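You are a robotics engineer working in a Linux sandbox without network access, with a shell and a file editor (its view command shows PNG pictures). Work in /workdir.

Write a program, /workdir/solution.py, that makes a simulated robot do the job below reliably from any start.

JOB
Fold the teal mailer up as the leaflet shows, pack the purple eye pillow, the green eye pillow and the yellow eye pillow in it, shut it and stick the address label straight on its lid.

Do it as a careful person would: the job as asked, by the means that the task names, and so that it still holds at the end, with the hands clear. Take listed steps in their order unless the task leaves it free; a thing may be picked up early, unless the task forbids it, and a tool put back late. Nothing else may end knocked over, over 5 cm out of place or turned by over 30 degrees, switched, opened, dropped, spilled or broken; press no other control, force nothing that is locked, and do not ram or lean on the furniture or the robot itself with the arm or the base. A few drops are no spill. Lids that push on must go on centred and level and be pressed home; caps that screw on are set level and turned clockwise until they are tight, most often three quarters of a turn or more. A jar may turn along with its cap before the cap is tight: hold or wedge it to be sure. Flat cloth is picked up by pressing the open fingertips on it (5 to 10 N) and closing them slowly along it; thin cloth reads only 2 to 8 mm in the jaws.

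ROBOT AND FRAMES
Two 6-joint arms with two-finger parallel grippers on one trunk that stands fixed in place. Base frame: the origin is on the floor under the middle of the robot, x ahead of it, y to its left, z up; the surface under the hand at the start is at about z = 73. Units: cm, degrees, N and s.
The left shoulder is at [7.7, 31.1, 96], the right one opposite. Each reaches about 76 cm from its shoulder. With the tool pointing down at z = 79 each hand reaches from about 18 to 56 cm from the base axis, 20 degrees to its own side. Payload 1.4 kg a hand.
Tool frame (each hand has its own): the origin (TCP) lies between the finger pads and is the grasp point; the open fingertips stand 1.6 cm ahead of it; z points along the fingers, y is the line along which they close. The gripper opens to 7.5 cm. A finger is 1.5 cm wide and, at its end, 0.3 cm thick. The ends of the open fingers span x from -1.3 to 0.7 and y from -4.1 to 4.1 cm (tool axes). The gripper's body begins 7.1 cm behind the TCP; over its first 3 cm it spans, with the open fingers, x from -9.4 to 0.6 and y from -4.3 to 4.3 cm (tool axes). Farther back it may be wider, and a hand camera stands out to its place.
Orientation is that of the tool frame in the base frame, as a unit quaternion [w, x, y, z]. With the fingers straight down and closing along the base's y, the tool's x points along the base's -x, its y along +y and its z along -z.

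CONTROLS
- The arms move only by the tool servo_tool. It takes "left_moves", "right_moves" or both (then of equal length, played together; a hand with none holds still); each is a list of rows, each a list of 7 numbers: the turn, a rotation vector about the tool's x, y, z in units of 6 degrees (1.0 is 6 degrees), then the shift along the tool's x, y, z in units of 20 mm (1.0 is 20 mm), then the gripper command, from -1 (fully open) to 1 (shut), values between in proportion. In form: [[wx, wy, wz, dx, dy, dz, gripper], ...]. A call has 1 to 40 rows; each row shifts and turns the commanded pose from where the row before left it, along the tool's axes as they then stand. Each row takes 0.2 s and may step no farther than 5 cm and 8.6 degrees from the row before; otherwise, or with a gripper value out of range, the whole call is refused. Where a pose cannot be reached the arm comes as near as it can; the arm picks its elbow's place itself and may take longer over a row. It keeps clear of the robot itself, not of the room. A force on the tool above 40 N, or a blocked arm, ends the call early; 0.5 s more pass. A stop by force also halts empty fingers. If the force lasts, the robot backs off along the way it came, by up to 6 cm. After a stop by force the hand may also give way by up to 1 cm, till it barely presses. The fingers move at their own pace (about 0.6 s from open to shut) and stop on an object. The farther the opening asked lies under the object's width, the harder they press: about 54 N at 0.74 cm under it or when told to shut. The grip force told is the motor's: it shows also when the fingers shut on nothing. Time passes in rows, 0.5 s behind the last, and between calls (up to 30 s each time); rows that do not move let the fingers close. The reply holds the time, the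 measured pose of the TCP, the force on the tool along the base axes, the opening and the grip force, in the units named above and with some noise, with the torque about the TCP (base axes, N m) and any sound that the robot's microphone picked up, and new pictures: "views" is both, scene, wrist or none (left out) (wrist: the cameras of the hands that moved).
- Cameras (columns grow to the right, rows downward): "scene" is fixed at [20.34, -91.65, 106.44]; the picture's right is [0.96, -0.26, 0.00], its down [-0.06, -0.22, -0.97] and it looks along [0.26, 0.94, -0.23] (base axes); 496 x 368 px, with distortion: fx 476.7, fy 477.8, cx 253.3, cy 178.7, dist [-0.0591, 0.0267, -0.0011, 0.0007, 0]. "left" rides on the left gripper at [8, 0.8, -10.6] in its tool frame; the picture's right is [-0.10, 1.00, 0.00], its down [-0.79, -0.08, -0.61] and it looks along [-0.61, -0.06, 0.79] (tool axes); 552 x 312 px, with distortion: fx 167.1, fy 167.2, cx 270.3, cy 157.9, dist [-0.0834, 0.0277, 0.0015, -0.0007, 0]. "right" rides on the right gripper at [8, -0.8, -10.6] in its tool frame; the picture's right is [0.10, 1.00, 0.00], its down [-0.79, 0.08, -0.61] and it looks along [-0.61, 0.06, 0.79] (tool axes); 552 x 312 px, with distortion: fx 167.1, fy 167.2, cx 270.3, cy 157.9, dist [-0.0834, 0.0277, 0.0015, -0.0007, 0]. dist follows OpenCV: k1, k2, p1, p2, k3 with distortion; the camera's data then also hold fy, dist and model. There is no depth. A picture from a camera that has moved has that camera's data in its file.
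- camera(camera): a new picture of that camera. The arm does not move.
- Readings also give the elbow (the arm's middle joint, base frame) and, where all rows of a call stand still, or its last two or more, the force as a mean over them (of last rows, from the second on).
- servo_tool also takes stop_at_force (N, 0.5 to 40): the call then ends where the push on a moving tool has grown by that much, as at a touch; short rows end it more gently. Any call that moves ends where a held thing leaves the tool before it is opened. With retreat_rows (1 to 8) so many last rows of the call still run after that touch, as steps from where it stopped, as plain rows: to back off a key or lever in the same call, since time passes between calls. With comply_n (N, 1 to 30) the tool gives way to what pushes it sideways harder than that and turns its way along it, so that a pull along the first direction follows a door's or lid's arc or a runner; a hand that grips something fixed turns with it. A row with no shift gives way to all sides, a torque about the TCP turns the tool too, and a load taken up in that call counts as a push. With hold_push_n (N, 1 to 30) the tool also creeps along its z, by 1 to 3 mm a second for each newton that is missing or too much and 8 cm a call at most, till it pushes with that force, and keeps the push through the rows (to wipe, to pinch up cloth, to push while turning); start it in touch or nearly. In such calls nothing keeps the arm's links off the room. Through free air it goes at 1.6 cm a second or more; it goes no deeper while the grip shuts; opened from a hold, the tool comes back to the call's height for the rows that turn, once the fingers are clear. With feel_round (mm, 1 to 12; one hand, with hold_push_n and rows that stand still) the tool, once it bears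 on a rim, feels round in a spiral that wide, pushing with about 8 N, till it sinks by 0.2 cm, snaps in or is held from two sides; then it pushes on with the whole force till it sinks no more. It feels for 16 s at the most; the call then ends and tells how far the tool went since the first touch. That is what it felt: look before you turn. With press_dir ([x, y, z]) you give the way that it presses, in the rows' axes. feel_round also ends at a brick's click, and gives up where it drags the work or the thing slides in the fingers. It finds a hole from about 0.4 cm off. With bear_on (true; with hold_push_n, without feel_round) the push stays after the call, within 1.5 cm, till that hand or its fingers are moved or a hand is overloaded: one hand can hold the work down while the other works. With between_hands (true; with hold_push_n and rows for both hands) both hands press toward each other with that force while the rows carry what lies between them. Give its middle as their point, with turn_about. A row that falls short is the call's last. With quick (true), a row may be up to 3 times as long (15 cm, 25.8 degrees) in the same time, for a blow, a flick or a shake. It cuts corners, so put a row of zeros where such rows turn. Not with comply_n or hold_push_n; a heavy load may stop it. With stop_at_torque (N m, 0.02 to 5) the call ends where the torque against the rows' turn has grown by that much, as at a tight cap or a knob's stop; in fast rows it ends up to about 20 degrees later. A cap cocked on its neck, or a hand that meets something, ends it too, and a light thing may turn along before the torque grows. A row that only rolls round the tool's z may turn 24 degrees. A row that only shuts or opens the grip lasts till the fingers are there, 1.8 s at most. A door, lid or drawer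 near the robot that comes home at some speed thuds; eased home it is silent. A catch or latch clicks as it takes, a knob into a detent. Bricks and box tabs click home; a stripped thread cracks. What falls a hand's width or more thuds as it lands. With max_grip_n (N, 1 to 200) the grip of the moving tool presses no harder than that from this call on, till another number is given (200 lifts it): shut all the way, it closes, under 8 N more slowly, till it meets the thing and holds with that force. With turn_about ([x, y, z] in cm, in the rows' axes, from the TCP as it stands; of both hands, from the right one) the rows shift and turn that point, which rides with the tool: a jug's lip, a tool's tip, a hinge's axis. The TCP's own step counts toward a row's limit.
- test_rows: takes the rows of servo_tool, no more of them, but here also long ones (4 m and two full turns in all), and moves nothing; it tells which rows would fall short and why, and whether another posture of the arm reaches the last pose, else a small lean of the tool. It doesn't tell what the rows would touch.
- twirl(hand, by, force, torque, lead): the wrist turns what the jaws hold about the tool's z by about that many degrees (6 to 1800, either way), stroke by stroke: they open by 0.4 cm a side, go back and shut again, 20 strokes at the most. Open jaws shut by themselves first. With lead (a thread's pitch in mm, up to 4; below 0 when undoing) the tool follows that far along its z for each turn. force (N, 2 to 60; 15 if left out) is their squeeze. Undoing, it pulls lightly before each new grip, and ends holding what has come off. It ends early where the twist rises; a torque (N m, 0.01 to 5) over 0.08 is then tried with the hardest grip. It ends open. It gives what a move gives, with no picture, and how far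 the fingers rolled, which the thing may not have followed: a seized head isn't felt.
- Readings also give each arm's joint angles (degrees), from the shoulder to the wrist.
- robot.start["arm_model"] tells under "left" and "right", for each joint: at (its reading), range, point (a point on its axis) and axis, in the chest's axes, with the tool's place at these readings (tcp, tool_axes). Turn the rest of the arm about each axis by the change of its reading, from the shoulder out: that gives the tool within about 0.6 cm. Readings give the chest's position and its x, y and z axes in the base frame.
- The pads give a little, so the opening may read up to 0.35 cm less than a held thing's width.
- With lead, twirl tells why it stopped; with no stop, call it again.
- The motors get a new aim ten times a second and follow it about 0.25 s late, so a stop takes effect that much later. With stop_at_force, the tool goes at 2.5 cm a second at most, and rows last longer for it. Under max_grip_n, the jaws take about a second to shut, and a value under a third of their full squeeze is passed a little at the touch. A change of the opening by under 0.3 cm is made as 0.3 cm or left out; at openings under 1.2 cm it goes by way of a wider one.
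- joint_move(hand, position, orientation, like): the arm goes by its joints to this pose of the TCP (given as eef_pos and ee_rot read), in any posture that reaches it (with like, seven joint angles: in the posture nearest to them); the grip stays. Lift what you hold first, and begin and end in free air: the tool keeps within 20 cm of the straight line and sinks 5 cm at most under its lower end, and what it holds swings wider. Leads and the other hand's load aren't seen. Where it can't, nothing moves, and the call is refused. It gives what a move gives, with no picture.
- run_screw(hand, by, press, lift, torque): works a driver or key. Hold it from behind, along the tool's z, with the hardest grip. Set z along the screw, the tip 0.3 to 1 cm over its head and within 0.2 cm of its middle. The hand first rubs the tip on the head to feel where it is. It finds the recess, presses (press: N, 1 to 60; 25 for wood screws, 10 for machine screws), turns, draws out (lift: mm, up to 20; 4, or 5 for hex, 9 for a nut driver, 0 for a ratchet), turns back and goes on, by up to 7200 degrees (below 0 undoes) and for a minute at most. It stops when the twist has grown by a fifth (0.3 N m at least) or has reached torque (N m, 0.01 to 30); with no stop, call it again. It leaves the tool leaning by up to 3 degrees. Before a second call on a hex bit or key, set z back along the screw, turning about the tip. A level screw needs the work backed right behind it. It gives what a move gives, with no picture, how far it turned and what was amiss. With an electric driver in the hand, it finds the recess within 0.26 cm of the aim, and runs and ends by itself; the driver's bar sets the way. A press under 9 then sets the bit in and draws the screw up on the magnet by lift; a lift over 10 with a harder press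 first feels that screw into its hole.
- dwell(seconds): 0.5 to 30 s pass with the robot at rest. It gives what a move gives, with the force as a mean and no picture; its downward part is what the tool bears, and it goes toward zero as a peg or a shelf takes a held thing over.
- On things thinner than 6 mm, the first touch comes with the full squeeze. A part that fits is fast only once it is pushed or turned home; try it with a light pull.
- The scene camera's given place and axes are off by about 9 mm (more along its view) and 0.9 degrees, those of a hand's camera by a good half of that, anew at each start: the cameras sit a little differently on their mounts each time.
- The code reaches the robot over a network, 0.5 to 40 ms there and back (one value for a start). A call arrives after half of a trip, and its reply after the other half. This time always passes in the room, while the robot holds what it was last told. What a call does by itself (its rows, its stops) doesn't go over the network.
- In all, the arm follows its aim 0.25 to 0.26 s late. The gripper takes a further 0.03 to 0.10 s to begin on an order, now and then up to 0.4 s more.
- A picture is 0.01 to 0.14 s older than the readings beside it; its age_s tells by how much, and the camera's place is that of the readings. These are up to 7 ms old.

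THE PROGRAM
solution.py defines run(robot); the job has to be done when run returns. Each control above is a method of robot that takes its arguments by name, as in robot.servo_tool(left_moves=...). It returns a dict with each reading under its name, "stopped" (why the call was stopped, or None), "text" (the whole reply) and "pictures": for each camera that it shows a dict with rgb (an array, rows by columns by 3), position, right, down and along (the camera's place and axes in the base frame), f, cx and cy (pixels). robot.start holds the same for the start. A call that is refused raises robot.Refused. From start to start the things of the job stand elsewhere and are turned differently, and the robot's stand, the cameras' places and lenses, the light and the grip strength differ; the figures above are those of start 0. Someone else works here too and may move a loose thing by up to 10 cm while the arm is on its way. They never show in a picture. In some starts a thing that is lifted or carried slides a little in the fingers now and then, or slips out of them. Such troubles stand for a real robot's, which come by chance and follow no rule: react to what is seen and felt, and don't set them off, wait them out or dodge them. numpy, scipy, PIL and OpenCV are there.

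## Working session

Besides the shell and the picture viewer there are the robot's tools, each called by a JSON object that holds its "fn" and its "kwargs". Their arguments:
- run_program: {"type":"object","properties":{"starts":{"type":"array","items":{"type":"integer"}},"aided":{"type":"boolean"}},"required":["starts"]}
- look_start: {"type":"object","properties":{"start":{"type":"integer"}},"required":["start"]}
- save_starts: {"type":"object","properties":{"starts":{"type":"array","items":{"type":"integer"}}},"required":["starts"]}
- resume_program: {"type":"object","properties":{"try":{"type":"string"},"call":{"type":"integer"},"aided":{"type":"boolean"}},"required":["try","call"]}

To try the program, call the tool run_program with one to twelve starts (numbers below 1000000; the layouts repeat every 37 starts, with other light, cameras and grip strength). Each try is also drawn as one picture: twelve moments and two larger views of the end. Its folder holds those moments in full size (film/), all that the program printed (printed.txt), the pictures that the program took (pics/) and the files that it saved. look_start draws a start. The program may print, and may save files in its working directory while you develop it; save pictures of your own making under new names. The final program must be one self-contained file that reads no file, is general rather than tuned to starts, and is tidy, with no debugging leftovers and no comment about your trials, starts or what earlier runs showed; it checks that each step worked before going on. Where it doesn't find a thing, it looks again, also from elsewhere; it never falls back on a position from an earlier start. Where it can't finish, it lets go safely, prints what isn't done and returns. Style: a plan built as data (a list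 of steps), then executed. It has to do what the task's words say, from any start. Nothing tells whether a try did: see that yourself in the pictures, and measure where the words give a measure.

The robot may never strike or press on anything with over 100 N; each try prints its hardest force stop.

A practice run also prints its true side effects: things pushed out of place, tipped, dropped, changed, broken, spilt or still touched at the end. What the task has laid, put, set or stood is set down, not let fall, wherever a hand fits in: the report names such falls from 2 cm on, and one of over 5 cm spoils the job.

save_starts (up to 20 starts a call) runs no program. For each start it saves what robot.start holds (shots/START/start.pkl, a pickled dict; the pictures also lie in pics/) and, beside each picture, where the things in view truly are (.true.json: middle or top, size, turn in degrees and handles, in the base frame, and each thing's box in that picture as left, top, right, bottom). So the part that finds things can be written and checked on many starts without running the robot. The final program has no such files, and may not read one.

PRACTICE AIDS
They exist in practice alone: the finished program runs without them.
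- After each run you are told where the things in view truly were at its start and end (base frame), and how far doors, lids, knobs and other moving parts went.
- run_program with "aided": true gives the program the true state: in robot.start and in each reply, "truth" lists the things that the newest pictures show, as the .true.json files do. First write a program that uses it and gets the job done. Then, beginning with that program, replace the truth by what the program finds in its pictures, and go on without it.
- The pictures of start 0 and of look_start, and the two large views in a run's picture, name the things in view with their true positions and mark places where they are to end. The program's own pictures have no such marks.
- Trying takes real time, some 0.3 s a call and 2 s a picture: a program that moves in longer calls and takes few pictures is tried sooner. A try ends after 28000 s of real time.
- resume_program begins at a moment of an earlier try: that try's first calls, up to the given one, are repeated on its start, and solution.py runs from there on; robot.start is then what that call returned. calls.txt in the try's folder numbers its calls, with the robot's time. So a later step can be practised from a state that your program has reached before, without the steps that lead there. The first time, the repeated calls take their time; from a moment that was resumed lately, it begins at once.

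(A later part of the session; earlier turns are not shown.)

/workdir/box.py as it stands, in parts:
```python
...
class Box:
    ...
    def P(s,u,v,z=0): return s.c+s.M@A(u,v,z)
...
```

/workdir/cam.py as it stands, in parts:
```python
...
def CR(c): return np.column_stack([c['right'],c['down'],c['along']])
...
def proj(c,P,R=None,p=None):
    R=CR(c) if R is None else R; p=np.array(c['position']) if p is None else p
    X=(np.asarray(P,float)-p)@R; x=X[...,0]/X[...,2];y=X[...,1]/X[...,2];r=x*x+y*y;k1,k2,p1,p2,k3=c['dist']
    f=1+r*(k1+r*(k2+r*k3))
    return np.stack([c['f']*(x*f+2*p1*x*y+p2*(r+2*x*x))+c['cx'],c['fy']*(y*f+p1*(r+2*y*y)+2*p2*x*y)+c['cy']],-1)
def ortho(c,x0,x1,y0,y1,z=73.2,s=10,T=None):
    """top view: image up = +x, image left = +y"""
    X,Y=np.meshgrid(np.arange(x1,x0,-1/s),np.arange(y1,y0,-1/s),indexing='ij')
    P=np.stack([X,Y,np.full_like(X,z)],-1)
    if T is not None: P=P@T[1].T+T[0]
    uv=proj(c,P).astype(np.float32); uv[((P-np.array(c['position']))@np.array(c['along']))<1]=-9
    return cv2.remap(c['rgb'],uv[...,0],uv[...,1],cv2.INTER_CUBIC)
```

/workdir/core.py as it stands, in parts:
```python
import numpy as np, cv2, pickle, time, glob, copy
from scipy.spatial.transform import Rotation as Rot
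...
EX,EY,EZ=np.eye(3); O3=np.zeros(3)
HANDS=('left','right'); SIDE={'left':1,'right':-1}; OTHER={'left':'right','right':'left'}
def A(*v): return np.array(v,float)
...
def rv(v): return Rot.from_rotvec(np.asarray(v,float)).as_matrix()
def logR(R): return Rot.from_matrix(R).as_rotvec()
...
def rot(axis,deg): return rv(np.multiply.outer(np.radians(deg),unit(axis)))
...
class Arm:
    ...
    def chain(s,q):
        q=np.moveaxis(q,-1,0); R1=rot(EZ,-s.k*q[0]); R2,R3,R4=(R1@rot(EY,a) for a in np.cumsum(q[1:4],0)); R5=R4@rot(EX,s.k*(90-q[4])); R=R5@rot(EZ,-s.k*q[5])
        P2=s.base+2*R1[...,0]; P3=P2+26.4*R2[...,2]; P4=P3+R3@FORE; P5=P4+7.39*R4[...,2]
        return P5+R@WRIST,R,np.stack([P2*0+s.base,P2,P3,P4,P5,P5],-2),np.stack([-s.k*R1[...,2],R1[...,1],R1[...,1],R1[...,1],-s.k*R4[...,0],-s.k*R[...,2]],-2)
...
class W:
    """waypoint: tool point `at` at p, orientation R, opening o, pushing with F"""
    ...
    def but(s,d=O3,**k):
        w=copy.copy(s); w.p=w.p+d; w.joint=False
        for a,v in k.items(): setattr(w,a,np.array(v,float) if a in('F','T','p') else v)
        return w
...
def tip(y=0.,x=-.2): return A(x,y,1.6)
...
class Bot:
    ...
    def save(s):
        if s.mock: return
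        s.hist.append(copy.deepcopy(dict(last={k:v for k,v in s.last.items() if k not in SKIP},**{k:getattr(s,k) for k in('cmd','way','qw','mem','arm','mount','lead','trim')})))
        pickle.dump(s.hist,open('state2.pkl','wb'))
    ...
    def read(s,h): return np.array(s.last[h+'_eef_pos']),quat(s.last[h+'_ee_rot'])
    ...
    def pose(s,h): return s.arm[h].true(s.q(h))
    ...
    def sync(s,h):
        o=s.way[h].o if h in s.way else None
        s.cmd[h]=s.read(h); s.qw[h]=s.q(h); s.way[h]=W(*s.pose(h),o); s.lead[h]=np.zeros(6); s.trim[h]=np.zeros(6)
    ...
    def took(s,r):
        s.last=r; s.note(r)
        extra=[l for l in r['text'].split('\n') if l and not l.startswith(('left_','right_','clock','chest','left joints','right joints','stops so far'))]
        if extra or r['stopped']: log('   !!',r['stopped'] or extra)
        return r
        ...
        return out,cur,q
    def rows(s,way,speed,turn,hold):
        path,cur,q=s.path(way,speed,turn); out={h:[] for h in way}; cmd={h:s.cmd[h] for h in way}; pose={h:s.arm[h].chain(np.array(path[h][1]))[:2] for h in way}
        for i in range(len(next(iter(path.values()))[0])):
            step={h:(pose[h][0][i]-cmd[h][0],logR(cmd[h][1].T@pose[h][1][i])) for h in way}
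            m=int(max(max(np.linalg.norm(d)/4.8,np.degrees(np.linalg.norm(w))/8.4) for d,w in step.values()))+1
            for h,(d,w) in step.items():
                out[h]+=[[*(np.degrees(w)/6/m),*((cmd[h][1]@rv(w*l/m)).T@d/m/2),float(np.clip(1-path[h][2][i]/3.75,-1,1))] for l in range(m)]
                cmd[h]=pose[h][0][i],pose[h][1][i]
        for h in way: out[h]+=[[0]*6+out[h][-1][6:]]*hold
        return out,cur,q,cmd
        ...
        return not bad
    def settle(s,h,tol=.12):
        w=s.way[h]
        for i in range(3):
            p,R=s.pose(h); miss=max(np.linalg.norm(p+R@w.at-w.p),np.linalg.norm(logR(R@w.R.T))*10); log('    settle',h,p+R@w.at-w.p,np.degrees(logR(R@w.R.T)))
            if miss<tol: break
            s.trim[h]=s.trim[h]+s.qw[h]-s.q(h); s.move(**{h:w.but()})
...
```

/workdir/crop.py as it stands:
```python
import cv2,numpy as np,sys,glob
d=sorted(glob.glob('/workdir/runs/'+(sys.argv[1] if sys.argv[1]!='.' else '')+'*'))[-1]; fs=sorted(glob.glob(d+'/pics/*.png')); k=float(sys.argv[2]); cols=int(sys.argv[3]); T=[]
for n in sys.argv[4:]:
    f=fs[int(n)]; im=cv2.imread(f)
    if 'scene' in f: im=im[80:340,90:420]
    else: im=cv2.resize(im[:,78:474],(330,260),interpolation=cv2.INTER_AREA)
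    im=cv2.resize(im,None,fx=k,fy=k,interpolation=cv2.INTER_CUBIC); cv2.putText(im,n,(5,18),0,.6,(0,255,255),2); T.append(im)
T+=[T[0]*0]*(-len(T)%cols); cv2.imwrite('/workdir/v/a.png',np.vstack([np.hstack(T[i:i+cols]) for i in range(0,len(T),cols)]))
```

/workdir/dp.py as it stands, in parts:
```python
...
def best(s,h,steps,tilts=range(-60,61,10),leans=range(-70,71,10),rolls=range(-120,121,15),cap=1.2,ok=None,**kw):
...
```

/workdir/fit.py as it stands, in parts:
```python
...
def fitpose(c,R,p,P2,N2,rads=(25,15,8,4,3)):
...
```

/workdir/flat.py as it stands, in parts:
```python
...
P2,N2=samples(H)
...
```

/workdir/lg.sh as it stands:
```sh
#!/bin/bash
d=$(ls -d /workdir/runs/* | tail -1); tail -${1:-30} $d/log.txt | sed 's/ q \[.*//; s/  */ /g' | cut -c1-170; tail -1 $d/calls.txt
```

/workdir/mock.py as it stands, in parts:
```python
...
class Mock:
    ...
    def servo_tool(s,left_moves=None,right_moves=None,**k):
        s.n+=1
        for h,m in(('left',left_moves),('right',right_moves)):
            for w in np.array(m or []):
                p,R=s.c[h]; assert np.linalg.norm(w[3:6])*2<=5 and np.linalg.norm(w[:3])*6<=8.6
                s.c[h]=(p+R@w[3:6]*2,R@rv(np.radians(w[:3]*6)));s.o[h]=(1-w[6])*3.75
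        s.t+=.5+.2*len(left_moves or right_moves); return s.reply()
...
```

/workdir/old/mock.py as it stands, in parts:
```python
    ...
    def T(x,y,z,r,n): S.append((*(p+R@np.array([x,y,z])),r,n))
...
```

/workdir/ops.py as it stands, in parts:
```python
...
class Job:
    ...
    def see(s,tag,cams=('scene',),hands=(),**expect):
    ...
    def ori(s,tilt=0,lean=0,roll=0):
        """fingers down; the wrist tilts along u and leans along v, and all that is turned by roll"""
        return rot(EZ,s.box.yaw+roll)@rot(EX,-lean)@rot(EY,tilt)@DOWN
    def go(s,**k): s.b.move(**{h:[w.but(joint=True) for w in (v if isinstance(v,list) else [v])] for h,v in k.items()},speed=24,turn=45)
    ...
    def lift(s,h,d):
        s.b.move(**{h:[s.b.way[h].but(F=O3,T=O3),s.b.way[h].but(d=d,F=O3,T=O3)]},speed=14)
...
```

```bash
cd /workdir; python3 - <<'E'
import pickle,cv2,numpy as np,sys
from flat import *
from cam import *
print(open('cam.py').read())
r=pickle.load(open('runs/059_start30/rec.pkl','rb'))
for t in r[-1]['truth']+r[-2]['truth']:
    if 'right' in t['name'] or 'inside' in t['name']: print({k:v for k,v in t.items() if k not in('box',)})
E
python3 crop.py . 1.6 2 -2 -1
```

```text
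import numpy as np, cv2, json
def KD(c): return np.array([[c['f'],0,c['cx']],[0,c['fy'],c['cy']],[0,0,1.]]),np.array(c['dist'],float)
def CR(c): return np.column_stack([c['right'],c['down'],c['along']])
def ray(c,px):
    K,D=KD(c); n=cv2.undistortPointsIter(np.array(px,float).reshape(-1,1,2),K,D,None,None,(3,50,1e-9)).reshape(-1,2)
    return np.c_[n,np.ones(len(n))]@CR(c).T
def onplane(c,px,z):
    d=ray(c,px);p=np.array(c['position']); return p+d*((z-p[2])/d[:,2])[:,None]
def proj(c,P,R=None,p=None):
    R=CR(c) if R is None else R; p=np.array(c['position']) if p is None else p
    X=(np.asarray(P,float)-p)@R; x=X[...,0]/X[...,2];y=X[...,1]/X[...,2];r=x*x+y*y;k1,k2,p1,p2,k3=c['dist']
    f=1+r*(k1+r*(k2+r*k3))
    return np.stack([c['f']*(x*f+2*p1*x*y+p2*(r+2*x*x))+c['cx'],c['fy']*(y*f+p1*(r+2*y*y)+2*p2*x*y)+c['cy']],-1)
def ortho(c,x0,x1,y0,y1,z=73.2,s=10,T=None):
    """top view: image up = +x, image left = +y"""
    X,Y=np.meshgrid(np.arange(x1,x0,-1/s),np.arange(y1,y0,-1/s),indexing='ij')
    P=np.stack([X,Y,np.full_like(X,z)],-1)
    if T is not None: P=P@T[1].T+T[0]
    uv=proj(c,P).astype(np.float32); uv[((P-np.array(c['position']))@np.array(c['along']))<1]=-9
    return cv2.remap(c['rgb'],uv[...,0],uv[...,1],cv2.INTER_CUBIC)

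{'name': 'teal mailer right outer wall', 'centre': [41.1, -7.6, 76.4], 'moves': 'turns', 'axis': [-1.0, -0.04, 0.0], 'pivot': [41.1, -7.6, 73.1], 'now': 89.3, 'shut_open': [90.0, 0.0]}
{'name': 'teal mailer right wall top', 'centre': [41.1, -7.4, 79.9], 'moves': 'turns', 'axis': [-1.0, -0.04, 0.0], 'pivot': [41.1, -7.6, 79.6], 'now': 55.7, 'shut_open': [90.0, 0.0]}
{'name': 'teal mailer right front ear', 'centre': [37.2, -7.4, 76.5], 'handles': [[39.7, -7.3, 76.2]], 'moves': 'turns', 'axis': [-0.07, 0.0, 1.0], 'pivot': [34.2, -7.5, 76.5], 'now': 89.5, 'shut_open': [90.0, 0.0]}
{'name': 'teal mailer right lid wing', 'centre': [48.0, -8.6, 86.3], 'handles': [[48.3, -11.0, 87.7]], 'moves': 'turns', 'axis': [-0.01, 0.0, -1.0], 'pivot': [47.7, -6.2, 86.0], 'now': -5.1, 'shut_open': [90.0, 0.0]}
{'name': 'teal mailer inside', 'top': [41.1, 3.3, 73.3], 'size': [17.2, 10.6], 'yaw': -88.0}
{'name': 'teal mailer right outer wall', 'centre': [41.1, -7.6, 76.4], 'moves': 'turns', 'axis': [-1.0, -0.04, 0.0], 'pivot': [41.1, -7.6, 73.1], 'now': 89.3, 'shut_open': [90.0, 0.0]}
{'name': 'teal mailer right inner wall', 'centre': [41.1, -6.3, 76.9], 'handles': [[41.0, -5.6, 74.6]], 'moves': 'turns', 'axis': [-1.0, -0.04, 0.0], 'pivot': [41.1, -7.1, 80.0], 'now': 110.1, 'shut_open': [90.0, 0.0]}
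{'name': 'teal mailer right wall top', 'centre': [41.1, -7.4, 79.9], 'moves': 'turns', 'axis': [-1.0, -0.04, 0.0], 'pivot': [41.1, -7.6, 79.6], 'now': 55.7, 'shut_open': [90.0, 0.0]}
{'name': 'teal mailer right back ear', 'centre': [44.7, -7.1, 76.2], 'handles': [[42.2, -7.2, 75.8]], 'moves': 'turns', 'axis': [0.02, 0.0, -1.0], 'pivot': [47.7, -7.0, 76.5], 'now': 89.6, 'shut_open': [90.0, 0.0]}
{'name': 'teal mailer right front ear', 'centre': [37.2, -7.4, 76.5], 'handles': [[39.7, -7.3, 76.2]], 'moves': 'turns', 'axis': [-0.07, 0.0, 1.0], 'pivot': [34.2, -7.5, 76.5], 'now': 89.5, 'shut_open': [90.0, 0.0]}
```

View /workdir/v/a.png

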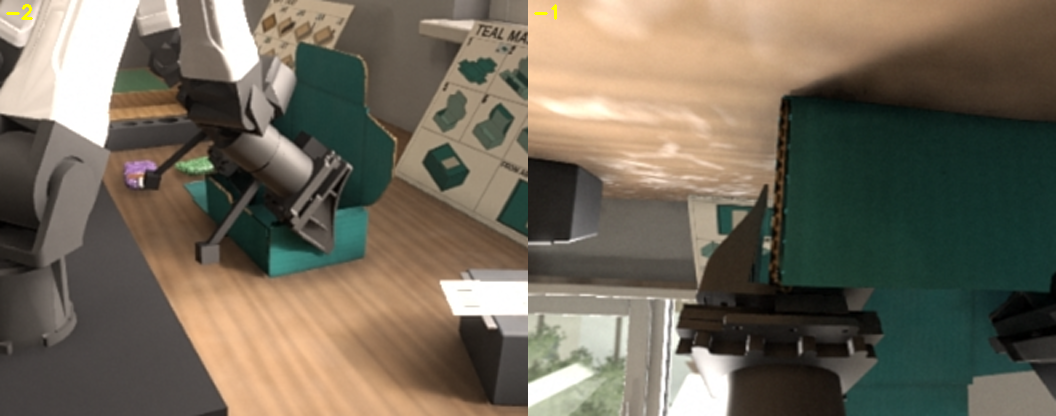

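```bash
cd /workdir; python3 - <<'E'
import pickle,cv2,numpy as np,sys
from flat import *
from cam import *
from fit import fitpose
rec=pickle.load(open('runs/014_start30/rec.pkl','rb'))
c=A(36.7,-.6,73.3); M=rot(EZ,2); best=[]
for i,r in enumerate(rec):
    if r['cam']=='scene': continue
    p=r['pic']; d=np.linalg.norm(M.T@(np.array(p['position'])-c)-A(0,SIDE[r['cam']]*18,0)); best.append((d,i,r['cam']))
best.sort(); print(best[:4]); T=[]
for d,i,h in best[:2]:
    pic=rec[i]['pic']; Rc,pc,n,res=fitpose(pic,M.T@CR(pic),M.T@(np.array(pic['position'])-c),P2,N2,(16,10,6,4,3)); print(n,res)
    q=dict(pic,position=pc,right=Rc[:,0],down=Rc[:,1],along=Rc[:,2]); k=SIDE[h]; y0,y1=sorted((k*8.5,k*26))
    im=ortho(q,-7.5,7.5,y0,y1,0,30)[...,::-1].copy()
    for v in(10,10.5,24,24.5,25): x=int((y1-k*v)*30); cv2.line(im,(x,205),(x,245),(0,0,255),1)
    T.append(im)
cv2.imwrite('v/a.png',np.hstack(T))
E
```

```text
[(np.float64(11.55686920797927), 10, 'right'), (np.float64(12.042365298293687), 24, 'left'), (np.float64(14.376147780776321), 26, 'left'), (np.float64(15.307970851582931), 12, 'right')]
141 0.1668401401349372
112 0.17764582350974542
```

View /workdir/v/a.png

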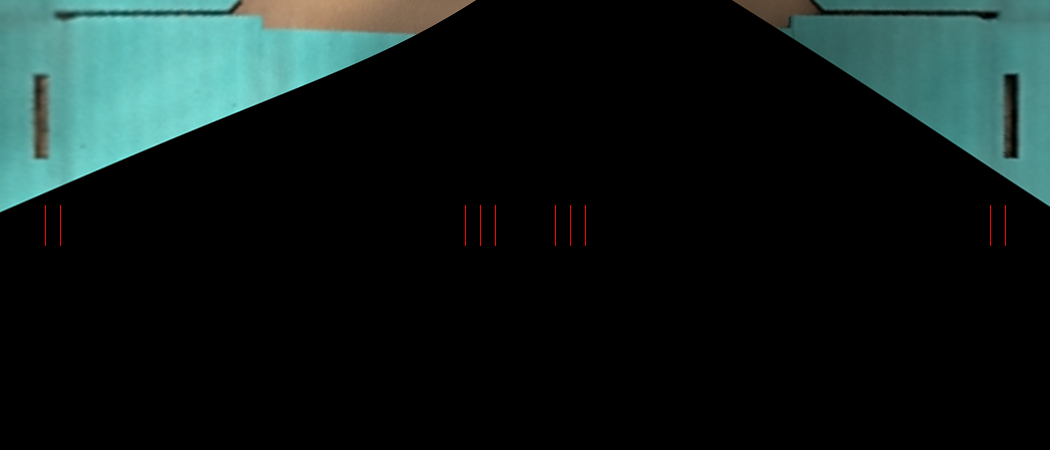

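```bash
cd /workdir; python3 - <<'E'
import pickle,cv2,numpy as np,sys
from flat import *
from cam import *
from fit import fitpose
rec=pickle.load(open('runs/014_start30/rec.pkl','rb'))
c=A(36.7,-.6,73.3); M=rot(EZ,2); best=[]
for i,r in enumerate(rec):
    if r['cam']=='scene': continue
    p=r['pic']; k=SIDE[r['cam']]; X=c+A((3.5,k*25,0),(3.5,k*9.5,0))@M.T; uv=proj(p,X)
    if (uv>10).all() and (uv[:,0]<540).all() and (uv[:,1]<220).all(): best.append((np.linalg.norm(np.array(p['position'])-X[0]),i,r['cam']))
best.sort(); print(best[:4]); T=[]
for d,i,h in best[:2]:
    pic=rec[i]['pic']; Rc,pc,n,res=fitpose(pic,M.T@CR(pic),M.T@(np.array(pic['position'])-c),P2,N2,(16,10,6,4,3)); print(n,res,pc)
    q=dict(pic,position=pc,right=Rc[:,0],down=Rc[:,1],along=Rc[:,2]); k=SIDE[h]; y0,y1=sorted((k*8.5,k*26))
    im=ortho(q,.5,7.5,y0,y1,0,55)[...,::-1].copy()
    for v in(9.5,10,10.5,17,18,24,24.5,25): x=int((y1-k*v)*55); cv2.line(im,(x,285),(x,325),(0,0,255),1); cv2.putText(im,str(v),(x-12,345+15*(v%1>0)),0,.4,(0,0,255))
    T.append(im)
cv2.imwrite('v/a.png',np.vstack(T))
E
```

```text
[(np.float64(14.59787311126583), 13, 'right'), (np.float64(16.007490220010855), 27, 'left'), (np.float64(20.59210695526926), 33, 'right'), (np.float64(23.811377971481033), 17, 'left')]
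141 0.11150056556637569 [  6.89770311 -35.18980813  11.58915141]
181 0.14176715118911246 [11.63303369 34.13365527 10.78277597]
```

View /workdir/v/a.png

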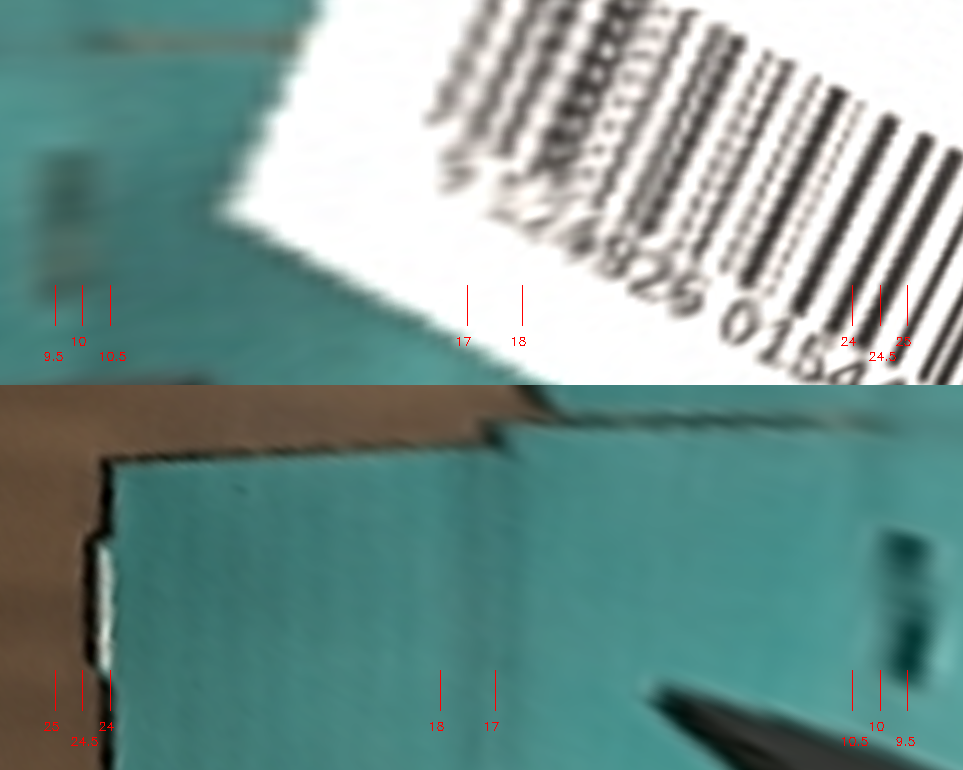

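```bash
cd /workdir; python3 - <<'E'
s=open('core.py').read()
old=s[s.index("    def rows(s,way"):s.index("    def settle")]
new='''    def rows(s,goals):
        """the rows that lead through these commanded poses, and for each row the goal that it serves"""
        out={h:[] for h in goals}; cmd={h:s.cmd[h] for h in goals}; serves=[]
        for i in range(len(next(iter(goals.values())))):
            step={h:(g[i][0]-cmd[h][0],logR(cmd[h][1].T@g[i][1])) for h,g in goals.items()}
            m=int(max(max(np.linalg.norm(d)/4.8,np.degrees(np.linalg.norm(w))/8.4) for d,w in step.values()))+1; serves+=[i]*m
            for h,(d,w) in step.items():
                out[h]+=[[float(x) for x in(*(np.degrees(w)/6/m),*((cmd[h][1]@rv(w*l/m)).T@d/m/2),np.clip(1-goals[h][i][2]/3.75,-1,1))] for l in range(m)]
                cmd[h]=goals[h][i][:2]
        return out,serves
    def move(s,speed=10,turn=35,hold=0,**kw):
        way={h:kw.pop(h) for h in HANDS if h in kw}; way={h:list(w) if isinstance(w,(list,tuple)) else [w] for h,w in way.items()}
        path,cur,q=s.path(way,speed,turn); goals={h:list(zip(*s.arm[h].chain(np.array(path[h][1]))[:2],path[h][2])) for h in way}
        goals={h:g+g[-1:]*hold for h,g in goals.items()}; kept=dict(s.cmd); s.sounds=[]; bad=False
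        for attempt in range(6):
            rows,serves=s.rows(goals)
            for a in range(0,len(serves),40):
                r=s.took(s.r.servo_tool(**{h+'_moves':rows[h][a:a+40] for h in goals},**kw))
                bad=r['stopped'] or 'out of reach' in r['text']
                if bad: break
            if 'held thing' not in (r['stopped'] or ''): break
            i=serves[min(a+int(re.search(r'row (\\d+)',r['stopped'])[1])-1,len(serves)-1)]; goals={h:g[i:] for h,g in goals.items()}; n=len(next(iter(goals.values())))
            for h in HANDS: s.cmd[h]=s.read(h); goals.setdefault(h,[(*kept[h],s.way[h].o)]*n)
        s.way.update(cur); s.qw.update(q); s.cmd.update({h:g[-1][:2] for h,g in goals.items()})
        if bad:
            for h in (HANDS if r['stopped'] else way): s.sync(h)
        s.save()
        if 'out of reach' in r['text']: raise RuntimeError('fell short')
        return not bad
'''
s=s.replace(old,new).replace("time, glob, copy","time, glob, copy, re")
open('core.py','w').write(s)
E
cat > solution.py <<'E'
import sys; sys.path.insert(0,'/workdir')
from ops import *
def run(robot):
    s=Job(robot); b=s.b; h='right'; k=-1; P=s.box.P; C=('scene',); palm=A(.6,0,-7.1)
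    w=W(P(-2.8,k*10.46,8),s.ori(-48),2.5,palm); b.move(right=w); b.move(right=w.but(o=0),hold=8,max_grip_n=8); s.see('shut',C,hands=[h])
    w=w.but(d=-1*EZ,o=0)
    for F in(8,20): b.move(right=w.but(F=-F*EZ),hold=2,speed=3); s.see('press',C,hands=[h])
    p,R=b.pose('left'); l=b.way['left']; b.move(left=l.but(p=p+R@l.at,R=R,F=O3,o=3),hold=3,max_grip_n=200); s.see('left off',C,hands=[h])
    s.lift('left',10*EZ); s.go(left=W(P(-2,4,12),s.ori(-10,25,-90),0,tip())); s.see('look',('left',),hands=[h])
    b.move(right=w.but(F=-30*EZ),hold=2,speed=3); s.see('press',C+('left',),hands=[h])
    b.move(right=w.but(d=.7*EZ)); s.see('off',C,hands=[h])
E
sed -i 's/s.ori(-10,25,-90)/s.ori(-20,35,-60)/; s/P(-2,4,12)/P(-2,7,10)/' solution.py; python3 mock.py 30 059_start30 202
```

```text
shut right [38. -7. 80.] {} front:camera=-0.5 fearR:camera=-0.4 topR:camera=-0.3 outerR:camera=-0.2
left off left [38. 10. 83.] {} wingL:plate=-1.9 lid:plate=-1.9 tuck:plate=-1.8
look right [38. -7. 80.] {} front:camera=-0.5 fearR:camera=-0.4 topR:camera=-0.3 outerR:camera=-0.2
press right [38. -7. 81.] {} front:camera=-0.4 topR:camera=-0.3 fearR:camera=-0.3 outerR:camera=-0.2
dry run: 9 calls 16 s
```

```bash
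cd /workdir; sed -i "s/P(-2.8,k\*10.46,8),s.ori(-48)/P(-3.9,k*10.46,8),s.ori(-47)/; s/s.lift('left',10\*EZ)/s.lift('left',A(-4,0,10))/; s/P(-2,7,10)/P(-4,8,10)/" solution.py; python3 mock.py 30 059_start30 202
```

```text
left off left [36. 11. 83.] {} wingL:plate=-1.7 lid:plate=-1.7 tuck:plate=-0.5
dry run: 9 calls 16 s
```

{"fn": "resume_program", "kwargs": {"try": "059_start30", "call": 202, "aided": true}}

```text
start 30: the program ran to its end; ended at 325 s after 17 calls; force stops 0; side effects: order box right side is still touched; order box right inner is still touched; order box right roll is still touched; picture: runs/060_start30/film.png
truly, at the start (base frame, cm): teal mailer middle [36.7, -0.6, 73.1], turned -88.0 degrees; eye pillow middle [27.8, 32.5, 73.9], turned 168.0 degrees; teal mailer inside top [37.1, -0.6, 73.3], turned -88.0 degrees; eye pillow middle [40.8, 34.3, 73.9], turned -74.0 degrees; eye pillow middle [60.6, 27.5, 73.9], turned 162.0 degrees; address label middle [46.6, -32.0, 80.5], turned -115.0 degrees; foam insert middle [36.7, 53.5, 75.3], turned -89.0 degrees; teal mailer front wall middle [26.8, -1.0, 73.1], turned to 0.0 degrees (shut 90.0, open 0.0); teal mailer right front ear middle [27.5, -14.5, 73.1], turned to -0.0 degrees (shut 90.0, open 0.0); gift tray middle [36.7, 72.0, 75.1], turned -90.0 degrees; teal mailer right outer wall middle [37.3, -14.7, 73.1], turned to 0.0 degrees (shut 90.0, open 0.0); teal mailer left front ear middle [26.3, 12.4, 73.1], turned to -0.0 degrees (shut 90.0, open 0.0); teal mailer right wall top middle [37.4, -18.3, 73.1], turned to 0.0 degrees (shut 90.0, open 0.0); teal mailer left outer wall middle [36.1, 13.5, 73.1], turned to 0.0 degrees (shut 90.0, open 0.0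); teal mailer back wall middle [46.6, -0.2, 73.1], turned to -0.0 degrees (shut 90.0, open 0.0); teal mailer right inner wall middle [37.6, -21.8, 73.1], turned to 0.0 degrees (shut 90.0, open 0.0)
truly, at the end (base frame, cm): teal mailer middle [40.7, 3.3, 73.2], turned -88.0 degrees; eye pillow middle [27.8, 32.5, 73.9], turned 168.0 degrees; teal mailer inside top [41.1, 3.4, 73.3], turned -88.0 degrees; eye pillow middle [40.8, 34.3, 73.9], turned -74.0 degrees; eye pillow middle [61.1, 22.6, 73.9], turned 163.0 degrees; address label middle [46.6, -32.0, 80.5], turned -115.0 degrees; teal mailer right outer wall middle [41.2, -7.5, 76.4], turned to 90.0 degrees (shut 90.0, open 0.0); teal mailer right inner wall middle [41.2, -6.8, 76.6], turned to 107.2 degrees (shut 90.0, open 0.0); teal mailer right wall top middle [41.2, -7.1, 79.8], turned to 73.0 degrees (shut 90.0, open 0.0); teal mailer right front ear middle [37.2, -7.3, 76.6], turned to 89.6 degrees (shut 90.0, open 0.0); teal mailer left front ear middle [36.3, 13.8, 76.6], turned to 87.4 degrees (shut 90.0, open 0.0); teal mailer left lid wing middle [46.6, 15.7, 86.3], turned to 15.8 degrees (shut 90.0, open 0.0); teal mailer left back ear middle [44.0, 14.6, 76.3], turned to 77.5 degrees (shut 90.0, open 0.0); teal mailer back wall middle [47.4, 3.6, 76.4], turned to 89.1 degrees (shut 90.0, open 0.0); teal mailer right lid wing middle [48.5, -8.5, 86.3], turned to -5.1 degrees (shut 90.0, open 0.0); teal mailer front wall middle [33.8, 3.0, 76.4], turned to 83.8 degrees (shut 90.0, open 0.0)
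truly, parts that move: teal mailer front wall turns from 90 (shut) to 0 (open) degrees: 0 at the start, 0 to 86.3 on the way, 83.8 at the end; teal mailer right front ear turns from 90 (shut) to 0 (open) degrees: -0 at the start, -0 to 90 on the way, 89.6 at the end; teal mailer right outer wall turns from 90 (shut) to 0 (open) degrees: 0 at the start, -0.8 to 90.4 on the way, 90 at the end; teal mailer left front ear turns from 90 (shut) to 0 (open) degrees: -0 at the start, -0 to 87.4 on the way, 87.4 at the end; teal mailer right wall top turns from 90 (shut) to 0 (open) degrees: 0 at the start, 0 to 73 on the way, 73 at the end; teal mailer left outer wall turns from 90 (shut) to 0 (open) degrees: 0 at the start, 0 to 1.7 on the way, 0 at the end; teal mailer back wall turns from 90 (shut) to 0 (open) degrees: -0 at the start, -0 to 91 on the way, 89.1 at the end; teal mailer right inner wall turns from 90 (shut) to 0 (open) degrees: 0 at the start, 0 to 137.9 on the way, 107.2 at the end
```

```bash
cd /workdir; ./lg.sh 29 | sed 's/lbe=8. lfe=87//; s/llwg=16//; s/rlwg=-.//'
```

```text
resumed True
[shut] t=312.5 n=1 [40.7, 3.3, 73.2] -88.0 0 bw=91 fw=86  rfe=90  row=90 rwt=59
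 right err [-0.16 -0.12 -0.25] [-0.3 1. 0.5] push [ 0.9 0. -0.4] o 0.9 9.6
[press] t=313.9 n=2 [40.7, 3.3, 73.2] -88.0 0 bw=91 fw=86  rfe=90  row=90 rwt=61
 right err [-0.21 -0.17 0.44] [-0.2 0.8 0.7] push [ 5.3 2.3 -15.6] o 0.9 9.6
[press] t=315.4 n=3 [40.7, 3.3, 73.2] -88.0 0 bw=91 fw=86  rfe=90  row=90 rwt=66
 right err [-0.38 -0.12 0.22] [-0.4 1.2 0.7] push [ 4.9 1.6 -26.4] o 0.9 9.9
[left off] t=316.7 n=4 [40.7, 3.3, 73.1] -88.0 0 bw=91 fw=83 lbe=78 lfe=87 rfe=90  row=90 rwt=67
 right err [-0.36 -0.13 0.21] [-0.4 1.2 0.7] push [ 4.8 1.5 -26.2] o 0.9 9.8
[look] t=321.8 n=5 [40.7, 3.3, 73.1] -88.0 0 bw=89 fw=84 lbe=78 lfe=87  rfe=90 riw=111  row=90 rwt=69
 right err [-0.35 -0.12 0.17] [-0.4 1.1 0.7] push [ 4.5 1.4 -25.8] o 0.92 10.0
[press] t=323.3 n=7 [40.7, 3.3, 73.2] -88.0 0 bw=89 fw=84 lbe=78 lfe=87  rfe=90 riw=108  row=90 rwt=72
 right err [-0.79 -0.42 -0.46] [-1.2 2.2 0.8] push [ 3.3 0.6 -33.1] o 0.92 10.3
[off] t=325.5 n=8 [40.7, 3.3, 73.2] -88.0 0 bw=89 fw=84 lbe=78 lfe=87  rfe=90 riw=107  row=90 rwt=73
 right err [-0.04 -0.08 -0.18] [-0.2 0.6 0.3] push [-0.9 -0.6 2.6] o 0.92 10.2
219 325.5 s camera
```

```bash
cd /workdir; python3 - <<'E'
import cv2,glob
f=sorted(glob.glob('runs/060_start30/pics/*left.png')); im=cv2.imread(f[-1]); print(f)
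cv2.imwrite('v/a.png',cv2.resize(im,None,fx=2,fy=2,interpolation=cv2.INTER_CUBIC))
E
```

```text
['runs/060_start30/pics/258_left.png', 'runs/060_start30/pics/261_left.png']
```

View /workdir/v/a.png

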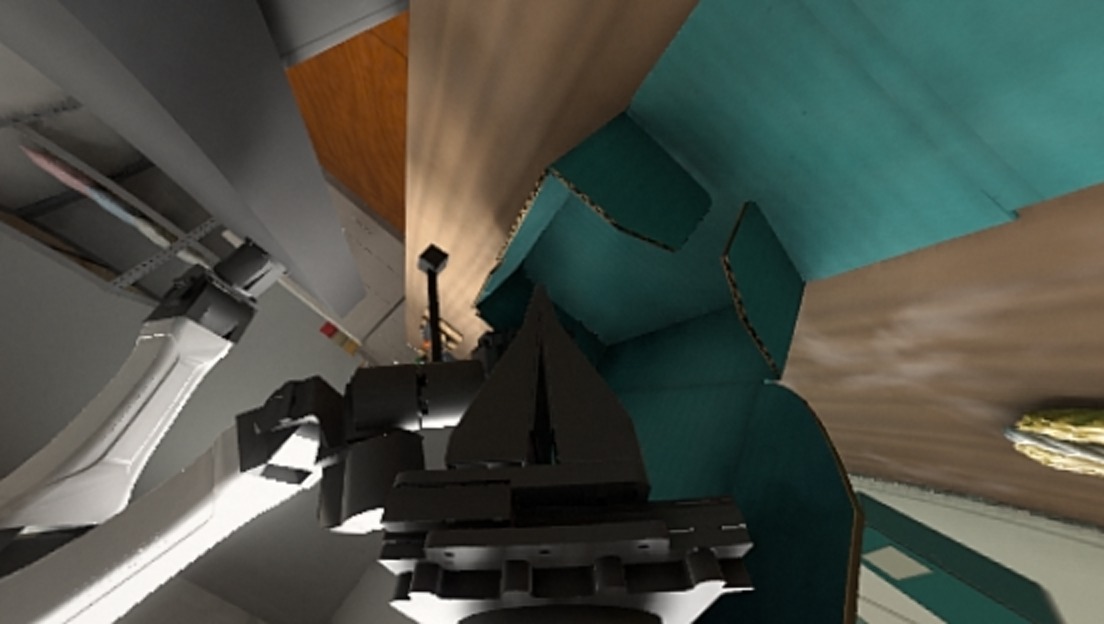

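```bash
cd /workdir; cat > solution.py <<'E'
import sys; sys.path.insert(0,'/workdir')
from ops import *
def run(robot):
    s=Job(robot); b=s.b; h='right'; k=-1; P=s.box.P; C=('scene','left'); palm=A(.6,0,-7.1)
    s.go(left=W(P(-3,0,9),s.ori(-20,12,-75),7.5,tip())); s.see('look',('left',))
    w=b.way[h].but(d=-.4*EZ,F=-22*EZ); b.move(right=w,hold=1); s.see('press',C,hands=[h])
    for o in(1.3,1.7,2.1): b.move(right=w.but(o=o),hold=2,max_grip_n=200); s.see('open',C,hands=[h])
    b.move(right=w.but(o=0),hold=3); s.see('hard',C,hands=[h])
    b.move(right=w.but(o=0,F=O3,d=.7*EZ)); b.move(right=w.but(o=2.5,F=O3,d=.7*EZ),hold=2); s.see('off',C,hands=[h])
E
python3 mock.py 30 060_start30 219
```

```text
 left [38.  3. 82.] {} arm:plate=-3.4 tuck:wrist=-2.4 lid:plate=-0.7
look right [37. -7. 80.] {} arm:wrist=-3.4
dry run: 8 calls 11 s
```

```bash
cd /workdir; sed -i "s/P(-3,0,9),s.ori(-20,12,-75)/P(-4,5,8),s.ori(-38,15,-80)/" solution.py; python3 mock.py 30 060_start30 219
```

```text
 left [37.  8. 81.] {} lid:plate=-0.4 wingL:plate=-0.1
dry run: 8 calls 11 s
```

{"fn": "resume_program", "kwargs": {"try": "060_start30", "call": 219, "aided": true}}

```text
start 30: the program ran to its end; ended at 337 s after 21 calls; force stops 0; side effects: order box flap is still touched; picture: runs/061_start30/film.png
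truly, at the start (base frame, cm): teal mailer middle [36.7, -0.6, 73.1], turned -88.0 degrees; eye pillow middle [27.8, 32.5, 73.9], turned 168.0 degrees; teal mailer inside top [37.1, -0.6, 73.3], turned -88.0 degrees; eye pillow middle [40.8, 34.3, 73.9], turned -74.0 degrees; eye pillow middle [60.6, 27.5, 73.9], turned 162.0 degrees; address label middle [46.6, -32.0, 80.5], turned -115.0 degrees; foam insert middle [36.7, 53.5, 75.3], turned -89.0 degrees; teal mailer front wall middle [26.8, -1.0, 73.1], turned to 0.0 degrees (shut 90.0, open 0.0); teal mailer right front ear middle [27.5, -14.5, 73.1], turned to -0.0 degrees (shut 90.0, open 0.0); gift tray middle [36.7, 72.0, 75.1], turned -90.0 degrees; teal mailer right outer wall middle [37.3, -14.7, 73.1], turned to 0.0 degrees (shut 90.0, open 0.0); teal mailer left front ear middle [26.3, 12.4, 73.1], turned to -0.0 degrees (shut 90.0, open 0.0); teal mailer right wall top middle [37.4, -18.3, 73.1], turned to 0.0 degrees (shut 90.0, open 0.0); teal mailer left outer wall middle [36.1, 13.5, 73.1], turned to 0.0 degrees (shut 90.0, open 0.0); teal mailer back wall middle [46.6, -0.2, 73.1], turned to -0.0 degrees (shut 90.0, open 0.0); teal mailer right inner wall middle [37.6, -21.8, 73.1], turned to 0.0 degrees (shut 90.0, open 0.0)
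truly, at the end (base frame, cm): teal mailer middle [40.5, 3.3, 73.1], turned -87.0 degrees; eye pillow middle [27.8, 32.5, 73.9], turned 168.0 degrees; teal mailer inside top [40.9, 3.3, 73.3], turned -87.0 degrees; eye pillow middle [40.8, 34.3, 73.9], turned -74.0 degrees; address label middle [46.6, -32.0, 80.5], turned -115.0 degrees; teal mailer right inner wall middle [41.0, -6.8, 76.5], turned to 92.1 degrees (shut 90.0, open 0.0); teal mailer right outer wall middle [41.1, -7.6, 76.4], turned to 89.6 degrees (shut 90.0, open 0.0); teal mailer right wall top middle [41.0, -7.2, 79.7], turned to 87.2 degrees (shut 90.0, open 0.0); teal mailer right front ear middle [37.2, -7.4, 76.5], turned to 89.5 degrees (shut 90.0, open 0.0); teal mailer left front ear middle [36.1, 13.7, 76.5], turned to 87.3 degrees (shut 90.0, open 0.0); teal mailer front wall middle [33.6, 2.9, 76.4], turned to 85.9 degrees (shut 90.0, open 0.0); teal mailer left back ear middle [43.8, 14.6, 76.4], turned to 77.3 degrees (shut 90.0, open 0.0); teal mailer back wall middle [47.3, 3.6, 76.4], turned to 87.5 degrees (shut 90.0, open 0.0); teal mailer right lid wing middle [48.6, -8.4, 86.3], turned to -5.1 degrees (shut 90.0, open 0.0); teal mailer left outer wall middle [39.8, 17.4, 73.2], turned to 0.3 degrees (shut 90.0, open 0.0); teal mailer left lid wing middle [46.4, 15.7, 86.3], turned to 15.8 degrees (shut 90.0, open 0.0)
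truly, parts that move: teal mailer front wall turns from 90 (shut) to 0 (open) degrees: 0 at the start, 0 to 86.2 on the way, 85.9 at the end; teal mailer right front ear turns from 90 (shut) to 0 (open) degrees: -0 at the start, -0 to 90 on the way, 89.5 at the end; teal mailer right outer wall turns from 90 (shut) to 0 (open) degrees: 0 at the start, 0 to 90.4 on the way, 89.6 at the end; teal mailer left front ear turns from 90 (shut) to 0 (open) degrees: -0 at the start, -0 to 87.4 on the way, 87.3 at the end; teal mailer right wall top turns from 90 (shut) to 0 (open) degrees: 0 at the start, 0 to 88.5 on the way, 87.2 at the end; teal mailer left outer wall turns from 90 (shut) to 0 (open) degrees: 0 at the start, -0.8 to 0.3 on the way, 0.3 at the end; teal mailer back wall turns from 90 (shut) to 0 (open) degrees: -0 at the start, -0 to 90.9 on the way, 87.5 at the end; teal mailer right inner wall turns from 90 (shut) to 0 (open) degrees: 0 at the start, 0 to 107.7 on the way, 92.1 at the end
```

```bash
cd /workdir; ./lg.sh 29 | sed 's/lbe=.. lfe=87//; s/llwg=16//; s/rlwg=-.//'; python3 - <<'E'
import cv2,glob,numpy as np
f=sorted(glob.glob('runs/061_start30/pics/*left.png')); T=[cv2.resize((255*(cv2.imread(x)[100:220,170:370]/255)**.55).astype('u1'),None,fx=2.6,fy=2.6,interpolation=cv2.INTER_CUBIC) for x in (f[0],f[1],f[-3],f[-1])]
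cv2.imwrite('v/a.png',np.vstack([np.hstack(T[:2]),np.hstack(T[2:])]))
E
```

```text
resumed True
[look] t=326.8 n=1 [40.7, 3.4, 73.4] -87.0 1 bw=87 fw=84  rfe=90 riw=108  row=90 rwt=72
[press] t=328.7 n=3 [40.8, 3.4, 73.4] -87.0 1 bw=88 fw=84  rfe=90 riw=107  row=90 rwt=73
 right err [-0.42 -0.2 -0.24] [-0.2 1.4 0.5] push [ 2.6 0.6 -24.4] o 0.92 10.6
 !! ['heard: click, click']
[open] t=329.9 n=5 [40.7, 3.4, 73.4] -87.0 1 bw=85 fw=84  rfe=90 riw=99  row=90 rwt=80
 right err [-0.35 -0.06 -0.3 ] [0.2 1.6 0.5] push [ 1.8 -0. -23.1] o 1.31 0.0
[open] t=331.0 n=7 [40.7, 3.4, 73.5] -87.0 2 bw=87 fw=86   rfe=90 riw=97  row=90 rwt=83
 right err [-0.41 -0. -0.32] [0.6 1.8 0.6] push [ 2. -0.2 -23. ] o 1.7 0.0
[open] t=332.1 n=9 [40.7, 3.4, 73.6] -87.0 2 bw=87 fw=86   rfe=90 riw=93  row=90 rwt=88
 right err [-0.39 0.12 -0.35] [0.7 1.4 0.9] push [ 1.7 -0.6 -22.3] o 2.07 0.1
[hard] t=333.7 n=11 [40.7, 3.4, 73.2] -87.0 0 bw=88 fw=86   rfe=90 riw=92  row=90 rwt=88
 right err [-0.36 -0.09 -0.39] [-0.6 1.1 0.6] push [ 1.3 -0.3 -22.3] o 0.87 55.8
[off] t=336.8 n=13 [40.5, 3.3, 73.1] -87.0 0 bw=88 fw=86   rfe=90 riw=92  row=90 rwt=87
 right err [-0.14 -0.08 -0.45] [-0.2 1.1 0.4] push [-1.6 -1.2 4.6] o 2.46 0.0
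240 336.8 s camera
```

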